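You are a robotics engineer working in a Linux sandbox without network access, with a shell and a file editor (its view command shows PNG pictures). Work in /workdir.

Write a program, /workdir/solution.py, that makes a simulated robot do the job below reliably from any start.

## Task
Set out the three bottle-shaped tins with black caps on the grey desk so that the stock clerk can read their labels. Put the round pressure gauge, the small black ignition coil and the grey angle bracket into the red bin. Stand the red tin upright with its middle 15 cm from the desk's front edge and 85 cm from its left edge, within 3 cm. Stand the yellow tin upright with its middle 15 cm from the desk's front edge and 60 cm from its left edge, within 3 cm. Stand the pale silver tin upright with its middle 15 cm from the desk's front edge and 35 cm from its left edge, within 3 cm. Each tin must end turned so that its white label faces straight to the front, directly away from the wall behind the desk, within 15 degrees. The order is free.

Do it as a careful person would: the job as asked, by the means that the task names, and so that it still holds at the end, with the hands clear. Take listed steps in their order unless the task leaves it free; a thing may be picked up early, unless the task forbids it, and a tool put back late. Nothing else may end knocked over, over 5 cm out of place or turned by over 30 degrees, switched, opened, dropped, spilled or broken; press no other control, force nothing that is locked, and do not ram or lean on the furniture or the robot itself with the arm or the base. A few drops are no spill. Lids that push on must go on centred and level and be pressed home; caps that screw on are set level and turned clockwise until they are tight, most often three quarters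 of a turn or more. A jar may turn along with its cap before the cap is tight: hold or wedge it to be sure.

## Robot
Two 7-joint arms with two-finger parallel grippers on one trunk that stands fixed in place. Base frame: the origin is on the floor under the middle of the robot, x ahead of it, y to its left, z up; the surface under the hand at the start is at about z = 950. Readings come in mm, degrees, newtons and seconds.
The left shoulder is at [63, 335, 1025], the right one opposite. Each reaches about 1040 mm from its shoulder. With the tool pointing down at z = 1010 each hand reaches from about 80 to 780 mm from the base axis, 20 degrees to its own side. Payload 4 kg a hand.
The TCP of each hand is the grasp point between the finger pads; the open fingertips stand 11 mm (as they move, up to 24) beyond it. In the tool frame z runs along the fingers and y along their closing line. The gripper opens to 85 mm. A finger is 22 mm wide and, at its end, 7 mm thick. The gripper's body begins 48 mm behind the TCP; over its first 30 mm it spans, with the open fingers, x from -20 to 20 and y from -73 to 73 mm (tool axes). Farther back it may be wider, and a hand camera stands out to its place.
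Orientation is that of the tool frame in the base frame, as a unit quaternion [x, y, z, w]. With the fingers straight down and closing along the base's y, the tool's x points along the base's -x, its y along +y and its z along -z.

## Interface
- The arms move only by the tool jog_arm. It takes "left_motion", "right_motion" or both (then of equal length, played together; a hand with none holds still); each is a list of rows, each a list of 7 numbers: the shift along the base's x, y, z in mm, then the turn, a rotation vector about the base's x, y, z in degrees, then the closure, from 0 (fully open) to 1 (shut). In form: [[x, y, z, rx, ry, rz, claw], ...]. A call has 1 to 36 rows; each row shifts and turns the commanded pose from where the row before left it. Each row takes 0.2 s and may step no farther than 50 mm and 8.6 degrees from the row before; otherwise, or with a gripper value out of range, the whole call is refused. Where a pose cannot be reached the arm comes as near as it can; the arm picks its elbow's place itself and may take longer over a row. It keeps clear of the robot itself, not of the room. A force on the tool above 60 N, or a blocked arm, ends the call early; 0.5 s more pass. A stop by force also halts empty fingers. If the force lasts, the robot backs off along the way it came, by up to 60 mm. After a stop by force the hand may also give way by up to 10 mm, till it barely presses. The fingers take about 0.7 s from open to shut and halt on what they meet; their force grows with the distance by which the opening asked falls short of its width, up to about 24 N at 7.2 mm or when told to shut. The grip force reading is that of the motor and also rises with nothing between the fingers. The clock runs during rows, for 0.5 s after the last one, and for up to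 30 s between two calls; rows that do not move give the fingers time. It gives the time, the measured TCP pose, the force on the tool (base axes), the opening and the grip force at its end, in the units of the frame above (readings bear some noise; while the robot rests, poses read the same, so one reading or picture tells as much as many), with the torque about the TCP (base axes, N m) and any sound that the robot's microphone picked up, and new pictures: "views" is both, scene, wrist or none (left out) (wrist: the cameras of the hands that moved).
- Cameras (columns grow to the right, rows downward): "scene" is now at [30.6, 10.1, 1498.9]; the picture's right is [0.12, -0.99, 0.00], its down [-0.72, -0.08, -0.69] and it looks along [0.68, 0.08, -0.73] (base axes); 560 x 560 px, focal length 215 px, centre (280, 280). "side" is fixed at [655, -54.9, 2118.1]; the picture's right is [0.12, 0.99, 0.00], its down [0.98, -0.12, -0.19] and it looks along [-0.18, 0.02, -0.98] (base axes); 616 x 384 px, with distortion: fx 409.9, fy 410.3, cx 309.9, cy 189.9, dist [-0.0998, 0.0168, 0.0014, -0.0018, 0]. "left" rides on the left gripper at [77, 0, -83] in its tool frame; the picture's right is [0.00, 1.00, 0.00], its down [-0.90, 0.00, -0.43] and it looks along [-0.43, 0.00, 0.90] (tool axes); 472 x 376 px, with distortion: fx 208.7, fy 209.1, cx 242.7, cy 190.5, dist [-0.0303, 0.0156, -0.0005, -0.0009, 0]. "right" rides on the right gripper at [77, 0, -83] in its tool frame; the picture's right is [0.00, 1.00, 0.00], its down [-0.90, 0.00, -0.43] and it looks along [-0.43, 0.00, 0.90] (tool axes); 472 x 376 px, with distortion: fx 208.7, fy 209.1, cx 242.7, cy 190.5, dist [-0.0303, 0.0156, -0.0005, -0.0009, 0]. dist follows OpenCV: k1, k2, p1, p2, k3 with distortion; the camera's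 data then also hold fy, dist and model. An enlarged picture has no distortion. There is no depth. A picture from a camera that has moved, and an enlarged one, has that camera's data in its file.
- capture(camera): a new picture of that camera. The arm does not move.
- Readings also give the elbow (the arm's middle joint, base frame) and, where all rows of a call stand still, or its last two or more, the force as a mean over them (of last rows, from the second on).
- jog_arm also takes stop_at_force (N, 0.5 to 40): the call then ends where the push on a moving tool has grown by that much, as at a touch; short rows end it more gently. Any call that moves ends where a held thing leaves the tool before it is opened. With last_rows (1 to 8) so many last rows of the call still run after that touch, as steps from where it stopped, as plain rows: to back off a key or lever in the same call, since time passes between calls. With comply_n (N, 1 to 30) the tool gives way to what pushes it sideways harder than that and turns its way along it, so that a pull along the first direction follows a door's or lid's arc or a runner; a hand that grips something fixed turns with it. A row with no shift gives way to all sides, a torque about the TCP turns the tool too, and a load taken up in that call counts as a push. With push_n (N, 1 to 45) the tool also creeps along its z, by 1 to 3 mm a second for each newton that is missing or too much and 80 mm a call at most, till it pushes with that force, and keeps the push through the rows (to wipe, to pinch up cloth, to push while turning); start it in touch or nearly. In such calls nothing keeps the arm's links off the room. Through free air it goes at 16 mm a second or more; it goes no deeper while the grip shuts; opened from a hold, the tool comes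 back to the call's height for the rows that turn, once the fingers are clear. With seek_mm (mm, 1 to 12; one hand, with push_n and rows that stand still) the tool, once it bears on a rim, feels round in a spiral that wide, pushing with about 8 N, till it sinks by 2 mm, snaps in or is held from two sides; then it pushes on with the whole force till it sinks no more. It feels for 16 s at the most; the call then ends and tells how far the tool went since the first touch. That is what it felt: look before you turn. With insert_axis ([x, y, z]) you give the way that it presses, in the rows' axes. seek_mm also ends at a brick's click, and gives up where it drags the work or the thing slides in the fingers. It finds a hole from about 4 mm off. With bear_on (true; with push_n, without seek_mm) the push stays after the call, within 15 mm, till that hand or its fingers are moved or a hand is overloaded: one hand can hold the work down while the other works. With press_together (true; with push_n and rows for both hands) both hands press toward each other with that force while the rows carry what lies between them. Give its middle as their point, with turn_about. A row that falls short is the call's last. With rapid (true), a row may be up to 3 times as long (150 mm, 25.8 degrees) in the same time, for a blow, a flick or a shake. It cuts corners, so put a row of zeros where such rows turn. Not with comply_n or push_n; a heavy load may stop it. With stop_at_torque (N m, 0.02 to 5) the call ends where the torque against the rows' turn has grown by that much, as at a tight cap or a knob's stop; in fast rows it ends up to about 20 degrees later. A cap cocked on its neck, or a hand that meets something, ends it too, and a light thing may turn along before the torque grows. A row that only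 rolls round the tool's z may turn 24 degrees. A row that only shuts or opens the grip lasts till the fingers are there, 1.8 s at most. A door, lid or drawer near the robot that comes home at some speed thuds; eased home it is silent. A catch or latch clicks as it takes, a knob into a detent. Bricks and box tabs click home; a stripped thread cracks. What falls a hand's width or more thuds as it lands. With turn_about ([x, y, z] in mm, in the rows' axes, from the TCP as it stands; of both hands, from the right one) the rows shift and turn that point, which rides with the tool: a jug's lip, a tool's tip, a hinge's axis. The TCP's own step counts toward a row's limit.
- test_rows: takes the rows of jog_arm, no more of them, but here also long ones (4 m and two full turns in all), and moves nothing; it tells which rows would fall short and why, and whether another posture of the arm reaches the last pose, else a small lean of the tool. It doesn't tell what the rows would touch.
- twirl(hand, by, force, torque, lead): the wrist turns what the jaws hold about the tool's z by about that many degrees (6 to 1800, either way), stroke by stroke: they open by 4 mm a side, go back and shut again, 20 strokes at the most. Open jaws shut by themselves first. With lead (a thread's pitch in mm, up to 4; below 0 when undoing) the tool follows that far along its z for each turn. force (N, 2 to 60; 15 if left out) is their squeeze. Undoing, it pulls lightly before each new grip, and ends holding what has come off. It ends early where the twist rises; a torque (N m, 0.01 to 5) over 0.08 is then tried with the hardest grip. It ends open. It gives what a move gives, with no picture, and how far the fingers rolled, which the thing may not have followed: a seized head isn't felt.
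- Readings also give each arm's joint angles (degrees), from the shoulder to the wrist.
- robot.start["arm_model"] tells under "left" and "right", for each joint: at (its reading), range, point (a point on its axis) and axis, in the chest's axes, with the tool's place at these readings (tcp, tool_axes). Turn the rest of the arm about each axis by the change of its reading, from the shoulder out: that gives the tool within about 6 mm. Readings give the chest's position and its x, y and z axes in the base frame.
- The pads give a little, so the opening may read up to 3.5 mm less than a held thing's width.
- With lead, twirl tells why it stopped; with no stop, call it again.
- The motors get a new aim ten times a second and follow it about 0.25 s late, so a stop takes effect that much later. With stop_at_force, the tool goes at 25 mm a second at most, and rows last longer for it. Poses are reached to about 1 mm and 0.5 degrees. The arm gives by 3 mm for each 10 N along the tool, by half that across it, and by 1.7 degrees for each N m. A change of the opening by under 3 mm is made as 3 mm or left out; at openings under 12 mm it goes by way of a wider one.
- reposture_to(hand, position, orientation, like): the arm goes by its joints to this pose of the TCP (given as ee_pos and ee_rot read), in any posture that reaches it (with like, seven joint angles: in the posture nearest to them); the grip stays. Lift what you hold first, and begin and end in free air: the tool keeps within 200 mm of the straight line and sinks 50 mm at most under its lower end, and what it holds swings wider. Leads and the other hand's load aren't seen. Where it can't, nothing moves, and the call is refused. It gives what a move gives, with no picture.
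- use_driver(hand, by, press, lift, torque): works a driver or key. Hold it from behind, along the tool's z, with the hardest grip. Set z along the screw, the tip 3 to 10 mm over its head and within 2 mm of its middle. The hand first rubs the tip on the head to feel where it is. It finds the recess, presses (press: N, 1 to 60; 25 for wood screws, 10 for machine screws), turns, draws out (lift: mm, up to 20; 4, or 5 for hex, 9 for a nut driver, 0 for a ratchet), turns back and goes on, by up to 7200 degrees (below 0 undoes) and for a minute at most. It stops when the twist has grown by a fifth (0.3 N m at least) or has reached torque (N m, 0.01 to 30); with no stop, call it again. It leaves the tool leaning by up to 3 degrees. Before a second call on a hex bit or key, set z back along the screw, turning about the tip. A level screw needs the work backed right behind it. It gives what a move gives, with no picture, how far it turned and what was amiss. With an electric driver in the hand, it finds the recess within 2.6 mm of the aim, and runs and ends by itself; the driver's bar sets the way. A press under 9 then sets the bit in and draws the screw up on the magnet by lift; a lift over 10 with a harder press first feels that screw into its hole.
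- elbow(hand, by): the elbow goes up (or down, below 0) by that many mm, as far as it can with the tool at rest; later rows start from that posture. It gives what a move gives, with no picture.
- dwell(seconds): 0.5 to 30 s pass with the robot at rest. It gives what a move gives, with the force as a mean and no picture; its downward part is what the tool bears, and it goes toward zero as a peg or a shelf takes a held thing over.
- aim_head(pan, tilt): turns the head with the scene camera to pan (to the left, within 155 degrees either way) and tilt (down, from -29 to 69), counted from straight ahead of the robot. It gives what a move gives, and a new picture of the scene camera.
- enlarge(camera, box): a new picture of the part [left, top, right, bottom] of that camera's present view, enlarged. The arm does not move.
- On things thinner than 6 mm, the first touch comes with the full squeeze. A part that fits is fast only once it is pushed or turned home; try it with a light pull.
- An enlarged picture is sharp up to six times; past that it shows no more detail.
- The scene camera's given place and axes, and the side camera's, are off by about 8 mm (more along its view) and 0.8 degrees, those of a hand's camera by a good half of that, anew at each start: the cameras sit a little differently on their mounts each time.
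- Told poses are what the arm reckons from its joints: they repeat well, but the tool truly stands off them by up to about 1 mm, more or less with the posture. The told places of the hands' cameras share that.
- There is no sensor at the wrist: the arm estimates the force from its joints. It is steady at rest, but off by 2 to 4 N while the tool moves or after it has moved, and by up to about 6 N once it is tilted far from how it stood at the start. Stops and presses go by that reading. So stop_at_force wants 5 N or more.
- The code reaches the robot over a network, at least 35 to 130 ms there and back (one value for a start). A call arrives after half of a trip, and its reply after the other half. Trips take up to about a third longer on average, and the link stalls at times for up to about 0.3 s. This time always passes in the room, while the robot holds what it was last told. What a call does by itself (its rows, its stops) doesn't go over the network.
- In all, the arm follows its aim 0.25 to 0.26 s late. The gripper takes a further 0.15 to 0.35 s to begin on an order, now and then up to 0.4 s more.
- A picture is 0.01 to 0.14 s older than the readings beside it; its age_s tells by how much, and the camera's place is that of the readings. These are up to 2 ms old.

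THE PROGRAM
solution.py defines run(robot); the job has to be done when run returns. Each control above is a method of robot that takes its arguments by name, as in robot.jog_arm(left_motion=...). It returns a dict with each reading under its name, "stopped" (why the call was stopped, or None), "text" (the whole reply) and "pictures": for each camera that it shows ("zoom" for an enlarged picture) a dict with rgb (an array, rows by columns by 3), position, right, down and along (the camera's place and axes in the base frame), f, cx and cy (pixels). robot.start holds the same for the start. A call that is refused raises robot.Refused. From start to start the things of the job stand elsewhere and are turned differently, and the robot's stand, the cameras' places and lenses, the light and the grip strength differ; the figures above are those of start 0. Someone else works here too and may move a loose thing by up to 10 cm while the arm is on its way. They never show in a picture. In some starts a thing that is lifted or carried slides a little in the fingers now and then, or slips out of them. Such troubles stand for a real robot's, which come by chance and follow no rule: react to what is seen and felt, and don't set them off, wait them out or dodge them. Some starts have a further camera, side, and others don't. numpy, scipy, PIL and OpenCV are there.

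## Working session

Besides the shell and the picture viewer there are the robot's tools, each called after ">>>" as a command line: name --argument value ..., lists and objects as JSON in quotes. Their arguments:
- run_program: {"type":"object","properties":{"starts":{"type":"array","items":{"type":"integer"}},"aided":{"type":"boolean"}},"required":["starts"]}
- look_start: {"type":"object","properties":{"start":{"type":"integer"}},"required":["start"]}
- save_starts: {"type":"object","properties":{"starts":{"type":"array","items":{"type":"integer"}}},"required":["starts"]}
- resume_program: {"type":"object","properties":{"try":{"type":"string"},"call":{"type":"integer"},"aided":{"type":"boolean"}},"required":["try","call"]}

Start 0 reads:
time: 0.0
left_ee_pos: [457.5, 50.2, 1175.7]
left_ee_rot: [0.0, 1.0, 0.0, 0.0]
left_contact_force: [0.0, 0.0, 0.0]
left_torque: [0.0, 0.0, 0.0]
left_opening: 85.3
left_grip_force: 0.2
left_joint angles: [30.9, 26.1, -8.4, 49.1, 3.8, 105.1, 142.5]
left_elbow: [221.0, 240.0, 1403.1]
right_ee_pos: [386.2, -249.3, 1171.5]
right_ee_rot: [0.0, 1.0, 0.0, 0.0]
right_contact_force: [0.0, 0.0, 0.0]
right_torque: [0.0, 0.0, 0.0]
right_opening: 85.3
right_grip_force: 0.0
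right_joint angles: [-48.1, 19.2, -87.7, 78.6, 19.5, 100.0, 144.1]
right_elbow: [140.1, -435.8, 1424.1]
chest position: [-0.2, -0.2, 1024.7]
chest axes: [[1.0, -0.0002, 0.0], [0.0002, 1.0, 0.0], [0.0, 0.0, 1.0]]
head pan, tilt: [6.7, 46.6]
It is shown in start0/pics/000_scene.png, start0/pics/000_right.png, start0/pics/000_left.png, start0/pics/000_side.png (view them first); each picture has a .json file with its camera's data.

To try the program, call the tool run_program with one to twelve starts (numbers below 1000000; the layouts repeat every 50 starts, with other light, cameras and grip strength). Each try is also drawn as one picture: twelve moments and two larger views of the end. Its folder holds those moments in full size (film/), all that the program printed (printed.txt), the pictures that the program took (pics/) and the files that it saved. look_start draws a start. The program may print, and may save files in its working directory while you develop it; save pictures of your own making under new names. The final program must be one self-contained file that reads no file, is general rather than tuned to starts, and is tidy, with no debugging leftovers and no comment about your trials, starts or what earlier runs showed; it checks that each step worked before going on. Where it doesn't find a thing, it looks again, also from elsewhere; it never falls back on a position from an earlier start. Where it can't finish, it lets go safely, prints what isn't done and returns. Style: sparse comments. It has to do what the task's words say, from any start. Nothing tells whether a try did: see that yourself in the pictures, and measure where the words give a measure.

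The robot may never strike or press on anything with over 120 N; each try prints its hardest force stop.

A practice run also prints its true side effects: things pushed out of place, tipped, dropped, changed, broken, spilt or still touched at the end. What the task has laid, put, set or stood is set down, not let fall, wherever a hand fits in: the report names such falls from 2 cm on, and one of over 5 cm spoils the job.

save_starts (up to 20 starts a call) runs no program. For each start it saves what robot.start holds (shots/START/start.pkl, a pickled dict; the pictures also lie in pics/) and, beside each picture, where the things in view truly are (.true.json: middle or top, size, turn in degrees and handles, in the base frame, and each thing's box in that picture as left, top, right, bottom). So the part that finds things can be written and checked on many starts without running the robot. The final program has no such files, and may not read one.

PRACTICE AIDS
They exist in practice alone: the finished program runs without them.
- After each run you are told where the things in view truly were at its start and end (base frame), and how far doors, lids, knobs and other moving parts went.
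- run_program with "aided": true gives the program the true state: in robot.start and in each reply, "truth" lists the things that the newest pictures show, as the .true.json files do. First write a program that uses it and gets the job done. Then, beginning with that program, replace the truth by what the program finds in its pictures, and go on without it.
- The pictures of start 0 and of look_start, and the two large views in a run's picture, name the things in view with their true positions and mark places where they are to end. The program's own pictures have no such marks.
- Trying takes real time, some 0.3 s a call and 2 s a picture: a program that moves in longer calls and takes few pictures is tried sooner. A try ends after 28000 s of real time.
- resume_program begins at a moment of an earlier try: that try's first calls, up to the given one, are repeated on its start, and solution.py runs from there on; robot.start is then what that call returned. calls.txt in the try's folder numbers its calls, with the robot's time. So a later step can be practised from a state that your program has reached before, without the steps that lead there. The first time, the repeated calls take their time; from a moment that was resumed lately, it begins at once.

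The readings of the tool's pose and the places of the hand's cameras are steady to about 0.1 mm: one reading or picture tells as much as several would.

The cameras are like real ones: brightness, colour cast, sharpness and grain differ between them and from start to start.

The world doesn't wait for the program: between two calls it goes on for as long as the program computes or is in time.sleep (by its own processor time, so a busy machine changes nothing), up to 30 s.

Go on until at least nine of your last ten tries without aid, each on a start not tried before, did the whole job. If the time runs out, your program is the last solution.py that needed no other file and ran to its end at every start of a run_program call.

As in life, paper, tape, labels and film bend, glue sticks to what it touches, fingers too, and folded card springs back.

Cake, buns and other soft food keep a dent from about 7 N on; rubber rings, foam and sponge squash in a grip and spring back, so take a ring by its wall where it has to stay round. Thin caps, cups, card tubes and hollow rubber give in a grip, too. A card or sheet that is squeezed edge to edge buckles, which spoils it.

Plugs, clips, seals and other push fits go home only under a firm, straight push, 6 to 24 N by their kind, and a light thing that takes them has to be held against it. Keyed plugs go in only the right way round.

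```bash
cd /workdir; ls -laR . | head -50; cat start0/pics/*.json; nproc; free -g; python3 -c "import cv2, scipy, numpy; print(cv2.__version__, scipy.__version__, numpy.__version__)"; pip list 2>/dev/null
```

```text
.:
total 16
drwxr-xr-x  4 agent agent 4096 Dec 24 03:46 .
drwxr-xr-x 22 root  root  4096 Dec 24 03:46 ..
drwxr-xr-x  2 agent agent 4096 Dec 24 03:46 pics
drwxr-xr-x  3 agent agent 4096 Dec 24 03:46 start0

./pics:
total 8
drwxr-xr-x 2 agent agent 4096 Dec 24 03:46 .
drwxr-xr-x 4 agent agent 4096 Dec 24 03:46 ..

./start0:
total 12
drwxr-xr-x 3 agent agent 4096 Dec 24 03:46 .
drwxr-xr-x 4 agent agent 4096 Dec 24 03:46 ..
drwxr-xr-x 2 agent agent 4096 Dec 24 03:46 pics

./start0/pics:
total 1332
drwxr-xr-x 2 agent agent   4096 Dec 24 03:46 .
drwxr-xr-x 3 agent agent   4096 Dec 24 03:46 ..
-rw-r--r-- 1 agent agent    274 Jan  1  1970 000_left.json
-rw-r--r-- 1 agent agent 261315 Jan  1  1970 000_left.png
-rw-r--r-- 1 agent agent    276 Jan  1  1970 000_right.json
-rw-r--r-- 1 agent agent 232146 Jan  1  1970 000_right.png
-rw-r--r-- 1 agent agent    194 Jan  1  1970 000_scene.json
-rw-r--r-- 1 agent agent 498865 Jan  1  1970 000_scene.png
-rw-r--r-- 1 agent agent    273 Jan  1  1970 000_side.json
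-rw-r--r-- 1 agent agent 341678 Jan  1  1970 000_side.png
{"position": [381.3, 50.3, 1259.2], "right": [-0.0004, 1.0, -0.0005], "down": [0.9024, 0.0006, 0.4307], "along": [0.4307, -0.0003, -0.9024], "f": 208.7, "cx": 242.7, "cy": 190.5, "fy": 209.1, "dist": [-0.0303, 0.0156, -0.0005, -0.0009, 0], "model": "radial", "age_s": 0.114}{"position": [310.2, -249.8, 1254.0], "right": [-0.0009, 1.0, -0.0007], "down": [0.9025, 0.0011, 0.4309], "along": [0.4309, -0.0002, -0.9025], "f": 208.7, "cx": 242.7, "cy": 190.5, "fy": 209.1, "dist": [-0.0303, 0.0156, -0.0005, -0.0009, 0], "model": "radial", "age_s": 0.103}{"position": [30.6, 10.1, 1498.9], "right": [0.1159, -0.9933, 0.0], "down": [-0.7217, -0.0842, -0.6871], "along": [0.6824, 0.0796, -0.7266], "f": 215.4, "cx": 280.0, "cy": 280.0, "age_s": 0.113}{"position": [655.0, -54.9, 2118.1], "right": [0.1208, 0.9927, 0.0], "down": [0.9754, -0.1187, -0.1859], "along": [-0.1845, 0.0225, -0.9826], "f": 409.9, "cx": 309.9, "cy": 189.9, "fy": 410.3, "dist": [-0.0998, 0.0168, 0.0014, -0.0018, 0], "model": "radial", "age_s": 0.13}2
               total        used        free      shared  buff/cache   available
Mem:               3           0           3           0           0           3
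Swap:              0           0           0
4.12.0 1.16.1 2.3.5
```

View /workdir/start0/pics/000_scene.png

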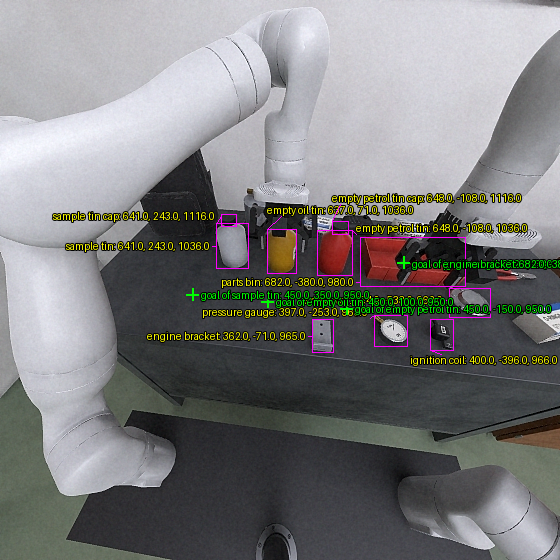

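View /workdir/start0/pics/000_side.png

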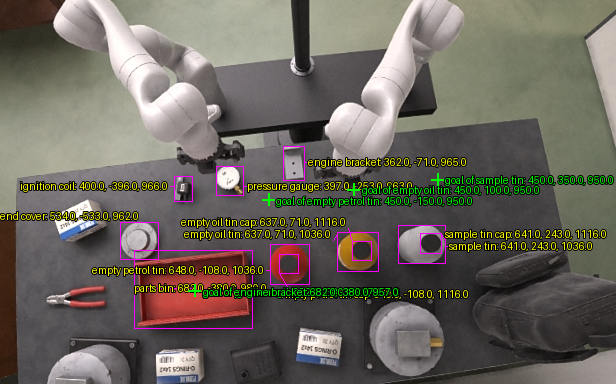

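View /workdir/start0/pics/000_left.png

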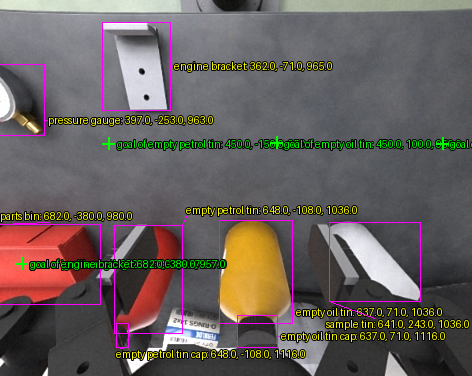

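View /workdir/start0/pics/000_right.png

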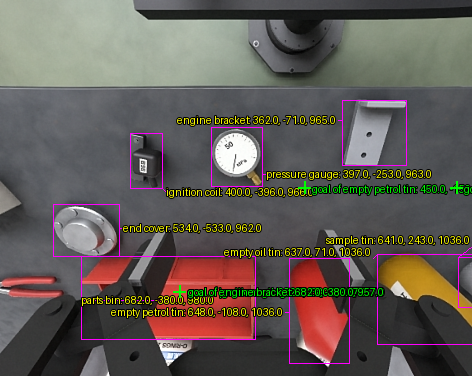

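>>> save_starts --starts '[0,1,2,3,4,5,6,7,8,9,10,11,12,13,14,15,16,17,18,19]'

```text
shots/0: start.pkl, pics/000_scene.true.json, pics/000_right.true.json, pics/000_left.true.json, pics/000_side.true.json
shots/1: start.pkl, pics/000_scene.true.json, pics/000_right.true.json, pics/000_left.true.json, pics/000_side.true.json
shots/2: start.pkl, pics/000_scene.true.json, pics/000_right.true.json, pics/000_left.true.json, pics/000_side.true.json
shots/3: start.pkl, pics/000_scene.true.json, pics/000_right.true.json, pics/000_left.true.json, pics/000_side.true.json
shots/4: start.pkl, pics/000_scene.true.json, pics/000_right.true.json, pics/000_left.true.json, pics/000_side.true.json
shots/5: start.pkl, pics/000_scene.true.json, pics/000_right.true.json, pics/000_left.true.json, pics/000_side.true.json
shots/6: start.pkl, pics/000_scene.true.json, pics/000_right.true.json, pics/000_left.true.json, pics/000_side.true.json
shots/7: start.pkl, pics/000_scene.true.json, pics/000_right.true.json, pics/000_left.true.json, pics/000_side.true.json
shots/8: start.pkl, pics/000_scene.true.json, pics/000_right.true.json, pics/000_left.true.json, pics/000_side.true.json
shots/9: start.pkl, pics/000_scene.true.json, pics/000_right.true.json, pics/000_left.true.json, pics/000_side.true.json
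shots/10: start.pkl, pics/000_scene.true.json, pics/000_right.true.json, pics/000_left.true.json, pics/000_side.true.json
shots/11: start.pkl, pics/000_scene.true.json, pics/000_right.true.json, pics/000_left.true.json, pics/000_side.true.json
shots/12: start.pkl, pics/000_scene.true.json, pics/000_right.true.json, pics/000_left.true.json, pics/000_side.true.json
shots/13: start.pkl, pics/000_scene.true.json, pics/000_right.true.json, pics/000_left.true.json, pics/000_side.true.json
shots/14: start.pkl, pics/000_scene.true.json, pics/000_right.true.json, pics/000_left.true.json, pics/000_side.true.json
shots/15: start.pkl, pics/000_scene.true.json, pics/000_right.true.json, pics/000_left.true.json, pics/000_side.true.json
shots/16: start.pkl, pics/000_scene.true.json, pics/000_right.true.json, pics/000_left.true.json, pics/000_side.true.json
shots/17: start.pkl, pics/000_scene.true.json, pics/000_right.true.json, pics/000_left.true.json, pics/000_side.true.json
shots/18: start.pkl, pics/000_scene.true.json, pics/000_right.true.json, pics/000_left.true.json, pics/000_side.true.json
shots/19: start.pkl, pics/000_scene.true.json, pics/000_right.true.json, pics/000_left.true.json, pics/000_side.true.json
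```

```bash
cd /workdir; ls shots/0 shots/0/pics; cat shots/0/pics/000_side.true.json; echo; python3 -c "
import pickle
d=pickle.load(open('shots/0/start.pkl','rb'))
for k,v in d.items():
    if k=='pictures':
        for c,p in v.items(): print(c,{a:(b if a!='rgb' else b.shape) for a,b in p.items()})
    else: print(k,':',v)
"
```

```text
shots/0:
pics
start.pkl

shots/0/pics:
000_left.json
000_left.png
000_left.true.json
000_right.json
000_right.png
000_right.true.json
000_scene.json
000_scene.png
000_scene.true.json
000_side.json
000_side.png
000_side.true.json
{"time_s": 0.0, "things": [{"name": "pressure gauge", "centre": [397.0, -253.0, 963.0], "size": [64.0, 93.0, 26.0], "yaw": 125.0, "tilt": 0, "foot_top_z": [950.0, 976.0], "box": [216, 166, 243, 195]}, {"name": "parts bin", "centre": [682.0, -380.0, 980.0], "size": [160.0, 300.0, 60.0], "yaw": 0.0, "tilt": 0, "foot_top_z": [950.0, 1010.0], "box": [134, 250, 252, 328]}, {"name": "ignition coil", "centre": [400.0, -396.0, 966.0], "size": [72.0, 46.0, 32.0], "yaw": -12.0, "tilt": 0, "foot_top_z": [950.0, 982.0], "box": [174, 176, 192, 201]}, {"name": "engine bracket", "centre": [362.0, -71.0, 965.0], "size": [90.0, 50.0, 30.0], "yaw": 180.0, "tilt": 0, "foot_top_z": [950.0, 980.0], "box": [283, 146, 304, 180]}, {"name": "empty petrol tin", "centre": [648.0, -108.0, 1036.0], "size": [96.0, 96.0, 172.0], "yaw": 85.0, "tilt": 0, "foot_top_z": [950.0, 1122.0], "box": [270, 244, 309, 284]}, {"name": "empty oil tin", "centre": [637.0, 71.0, 1036.0], "size": [96.0, 96.0, 172.0], "yaw": 8.0, "tilt": 0, "foot_top_z": [950.0, 1122.0], "box": [337, 232, 378, 271]}, {"name": "sample tin", "centre": [641.0, 243.0, 1036.0], "size": [96.0, 96.0, 172.0], "yaw": 123.0, "tilt": 0, "foot_top_z": [950.0, 1122.0], "box": [398, 225, 445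, 263]}, {"name": "empty oil tin cap", "centre": [637.0, 71.0, 1116.0], "size": [45.0, 45.0, 18.0], "yaw": 8.0, "tilt": 0, "foot_top_z": [1107.0, 1125.0], "box": [352, 241, 371, 260]}, {"name": "empty petrol tin cap", "centre": [648.0, -108.0, 1116.0], "size": [45.0, 45.0, 18.0], "yaw": 85.0, "tilt": 0, "foot_top_z": [1107.0, 1125.0], "box": [279, 254, 298, 273]}, {"name": "sample tin cap", "centre": [641.0, 243.0, 1116.0], "size": [45.0, 45.0, 18.0], "yaw": 123.0, "tilt": 0, "foot_top_z": [1107.0, 1125.0], "box": [420, 233, 441, 253]}, {"name": "end cover", "centre": [534.0, -533.0, 962.0], "size": [105.0, 108.0, 24.0], "yaw": -114.0, "tilt": 0, "foot_top_z": [950.0, 974.0], "box": [120, 222, 158, 259]}]}
stopped : None
text : time: 0.0
left_ee_pos: [457.5, 50.2, 1175.7]
left_ee_rot: [0.0, 1.0, 0.0, 0.0]
left_contact_force: [0.0, 0.0, 0.0]
left_torque: [0.0, 0.0, 0.0]
left_opening: 85.3
left_grip_force: 0.2
left_joint angles: [30.9, 26.1, -8.4, 49.1, 3.8, 105.1, 142.5]
left_elbow: [221.0, 240.0, 1403.1]
right_ee_pos: [386.2, -249.3, 1171.5]
right_ee_rot: [0.0, 1.0, 0.0, 0.0]
right_contact_force: [0.0, 0.0, 0.0]
right_torque: [0.0, 0.0, 0.0]
right_opening: 85.3
right_grip_force: 0.0
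right_joint angles: [-48.1, 19.2, -87.7, 78.6, 19.5, 100.0, 144.1]
right_elbow: [140.1, -435.8, 1424.1]
chest position: [-0.2, -0.2, 1024.7]
chest axes: [[1.0, -0.0002, 0.0], [0.0002, 1.0, 0.0], [0.0, 0.0, 1.0]]
head pan, tilt: [6.7, 46.6]
time : 0.0
left_ee_pos : [457.5, 50.2, 1175.7]
left_ee_rot : [0.0, 1.0, 0.0, 0.0]
left_contact_force : [0.0, 0.0, 0.0]
left_torque : [0.0, 0.0, 0.0]
left_opening : 85.3
left_grip_force : 0.2
left_joint angles : [30.9, 26.1, -8.4, 49.1, 3.8, 105.1, 142.5]
left_elbow : [221.0, 240.0, 1403.1]
right_ee_pos : [386.2, -249.3, 1171.5]
right_ee_rot : [0.0, 1.0, 0.0, 0.0]
right_contact_force : [0.0, 0.0, 0.0]
right_torque : [0.0, 0.0, 0.0]
right_opening : 85.3
right_grip_force : 0.0
right_joint angles : [-48.1, 19.2, -87.7, 78.6, 19.5, 100.0, 144.1]
right_elbow : [140.1, -435.8, 1424.1]
chest position : [-0.2, -0.2, 1024.7]
chest axes : [[1.0, -0.0002, 0.0], [0.0002, 1.0, 0.0], [0.0, 0.0, 1.0]]
head pan, tilt : [6.7, 46.6]
scene {'position': array([  30.6,   10.1, 1498.9]), 'right': array([ 0.1159, -0.9933,  0.    ]), 'down': array([-0.7217, -0.0842, -0.6871]), 'along': array([ 0.6824,  0.0796, -0.7266]), 'f': 215.4, 'cx': 280.0, 'cy': 280.0, 'age_s': 0.113, 'rgb': (560, 560, 3)}
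right {'position': array([ 310.2, -249.8, 1254. ]), 'right': array([-9.e-04,  1.e+00, -7.e-04]), 'down': array([0.9025, 0.0011, 0.4309]), 'along': array([ 4.309e-01, -2.000e-04, -9.025e-01]), 'f': 208.7, 'cx': 242.7, 'cy': 190.5, 'fy': 209.1, 'dist': array([-0.0303,  0.0156, -0.0005, -0.0009,  0.    ]), 'model': 'radial', 'age_s': 0.103, 'rgb': (376, 472, 3)}
left {'position': array([ 381.3,   50.3, 1259.2]), 'right': array([-4.e-04,  1.e+00, -5.e-04]), 'down': array([9.024e-01, 6.000e-04, 4.307e-01]), 'along': array([ 4.307e-01, -3.000e-04, -9.024e-01]), 'f': 208.7, 'cx': 242.7, 'cy': 190.5, 'fy': 209.1, 'dist': array([-0.0303,  0.0156, -0.0005, -0.0009,  0.    ]), 'model': 'radial', 'age_s': 0.114, 'rgb': (376, 472, 3)}
side {'position': array([ 655. ,  -54.9, 2118.1]), 'right': array([0.1208, 0.9927, 0.    ]), 'down': array([ 0.9754, -0.1187, -0.1859]), 'along': array([-0.1845,  0.0225, -0.9826]), 'f': 409.9, 'cx': 309.9, 'cy': 189.9, 'fy': 410.3, 'dist': array([-0.0998,  0.0168,  0.0014, -0.0018,  0.    ]), 'model': 'radial', 'age_s': 0.13, 'rgb': (384, 616, 3)}
arm_model : {'left': {'at': [30.91, 26.06, -8.43, 49.08, 3.85, 105.06, 142.52], 'range': [[-175.0, 175.0], [-126.0, 126.0], [-175.0, 175.0], [2.0, 145.0], [-175.0, 175.0], [-117.0, 117.0], [-175.0, 175.0]], 'point': [[60.0, 330.0, -128.4], [62.8, 334.6, 0.0], [145.3, 292.6, 189.0], [220.7, 240.1, 378.4], [376.4, 112.7, 433.0], [457.5, 50.3, 460.5], [457.4, 50.2, 293.1]], 'axis': [[0.0, 0.0, -1.0], [0.5137, 0.858, 0.0], [0.3769, -0.2257, 0.8983], [0.6211, 0.7811, -0.0644], [0.7661, -0.5877, 0.26], [0.6086, 0.7935, 0.0004], [0.0003, 0.0003, -1.0]], 'slides': [False, False, False, False, False, False, False], 'tcp': [457.5, 50.2, 151.0], 'tool_axes': [[-1.0, 0.0001, -0.0003], [0.0001, 1.0, 0.0003], [0.0003, 0.0003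, -1.0]]}, 'right': {'at': [-48.11, 19.15, -87.73, 78.6, 19.46, 99.99, 144.06], 'range': [[-175.0, 175.0], [-126.0, 126.0], [-175.0, 175.0], [2.0, 145.0], [-175.0, 175.0], [-117.0, 117.0], [-175.0, 175.0]], 'point': [[60.0, -330.0, -128.4], [56.0, -333.6, 0.0], [97.3, -389.2, 198.7], [139.6, -436.0, 399.6], [301.9, -310.8, 437.9], [386.2, -249.3, 456.3], [386.2, -249.2, 288.9]], 'axis': [[0.0, 0.0, 1.0], [0.7444, 0.6677, 0.0], [-0.2191, 0.2442, -0.9446], [-0.6007, 0.7291, 0.3278], [-0.797, -0.5784, -0.174], [-0.5873, 0.8093, -0.0002], [-0.0005, -0.0002, 1.0]], 'slides': [False, False, False, False, False, False, False], 'tcp': [386.3, -249.2, 146.8], 'tool_axes': [[-1.0, -0.0005, -0.0005], [-0.0005, 1.0, 0.0002], [0.0005, 0.0002, -1.0]]}}
```

>>> save_starts --starts '[20,21,22,23,24,25,26,27,28,29]'

```text
shots/20: start.pkl, pics/000_scene.true.json, pics/000_right.true.json, pics/000_left.true.json, pics/000_side.true.json
shots/21: start.pkl, pics/000_scene.true.json, pics/000_right.true.json, pics/000_left.true.json, pics/000_side.true.json
shots/22: start.pkl, pics/000_scene.true.json, pics/000_right.true.json, pics/000_left.true.json, pics/000_side.true.json
shots/23: start.pkl, pics/000_scene.true.json, pics/000_right.true.json, pics/000_left.true.json, pics/000_side.true.json
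shots/24: start.pkl, pics/000_scene.true.json, pics/000_right.true.json, pics/000_left.true.json, pics/000_side.true.json
shots/25: start.pkl, pics/000_scene.true.json, pics/000_right.true.json, pics/000_left.true.json, pics/000_side.true.json
shots/26: start.pkl, pics/000_scene.true.json, pics/000_right.true.json, pics/000_left.true.json, pics/000_side.true.json
shots/27: start.pkl, pics/000_scene.true.json, pics/000_right.true.json, pics/000_left.true.json, pics/000_side.true.json
shots/28: start.pkl, pics/000_scene.true.json, pics/000_right.true.json, pics/000_left.true.json, pics/000_side.true.json
shots/29: start.pkl, pics/000_scene.true.json, pics/000_right.true.json, pics/000_left.true.json, pics/000_side.true.json
```

```bash
cd /workdir; cat > show.py <<'E'
import pickle,json,glob,sys
import numpy as np
for s in sorted(int(p.split('/')[1]) for p in glob.glob('shots/*')):
    d=pickle.load(open(f'shots/{s}/start.pkl','rb'))
    th={}
    for f in glob.glob(f'shots/{s}/pics/*.true.json'):
        for t in json.load(open(f))['things']: th[t['name']]=t
    print('==',s,list(d['pictures']),d['left_ee_pos'],d['right_ee_pos'],d['chest position'],d['head pan, tilt'], d['left_joint angles'], d['right_joint angles'])
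    for n in sorted(th):
        if 'cap' in n and s>2: continue
        t=th[n]; print('   ',n,t['centre'],t['size'],t['yaw'],t['tilt'])
E
python3 show.py
```

```text
== 0 ['scene', 'right', 'left', 'side'] [457.5, 50.2, 1175.7] [386.2, -249.3, 1171.5] [-0.2, -0.2, 1024.7] [6.7, 46.6] [30.9, 26.1, -8.4, 49.1, 3.8, 105.1, 142.5] [-48.1, 19.2, -87.7, 78.6, 19.5, 100.0, 144.1]
    empty oil tin [637.0, 71.0, 1036.0] [96.0, 96.0, 172.0] 8.0 0
    empty oil tin cap [637.0, 71.0, 1116.0] [45.0, 45.0, 18.0] 8.0 0
    empty petrol tin [648.0, -108.0, 1036.0] [96.0, 96.0, 172.0] 85.0 0
    empty petrol tin cap [648.0, -108.0, 1116.0] [45.0, 45.0, 18.0] 85.0 0
    end cover [534.0, -533.0, 962.0] [105.0, 108.0, 24.0] -114.0 0
    engine bracket [362.0, -71.0, 965.0] [90.0, 50.0, 30.0] 180.0 0
    ignition coil [400.0, -396.0, 966.0] [72.0, 46.0, 32.0] -12.0 0
    parts bin [682.0, -380.0, 980.0] [160.0, 300.0, 60.0] 0.0 0
    pressure gauge [397.0, -253.0, 963.0] [64.0, 93.0, 26.0] 125.0 0
    sample tin [641.0, 243.0, 1036.0] [96.0, 96.0, 172.0] 123.0 0
    sample tin cap [641.0, 243.0, 1116.0] [45.0, 45.0, 18.0] 123.0 0
== 1 ['scene', 'right', 'left', 'side'] [361.9, 103.1, 1151.1] [399.9, -227.7, 1179.2] [0.3, 0.1, 1024.8] [-5.9, 41.5] [32.9, 8.9, -4.7, 77.5, 0.7, 93.6, 142.5] [132.6, -18.9, 91.8, 77.4, 19.3, 101.2, 143.1]
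    empty oil tin [592.0, 35.0, 1036.0] [96.0, 96.0, 172.0] 56.0 0
    empty oil tin cap [592.0, 35.0, 1116.0] [45.0, 45.0, 18.0] 56.0 0
    empty petrol tin [616.0, -140.0, 1036.0] [96.0, 96.0, 172.0] -10.0 0
    empty petrol tin cap [616.0, -140.0, 1116.0] [45.0, 45.0, 18.0] -10.0 0
    end cover [496.0, -533.0, 962.0] [105.0, 108.0, 24.0] -114.0 0
    engine bracket [415.0, 53.0, 965.0] [90.0, 50.0, 30.0] -13.0 0Traceback (most recent call last):
  File "/workdir/show.py", line 11, in <module>
    t=th[n]; print('   ',n,t['centre'],t['size'],t['yaw'],t['tilt'])
                           ~^^^^^^^^^^
KeyError: 'centre'
```

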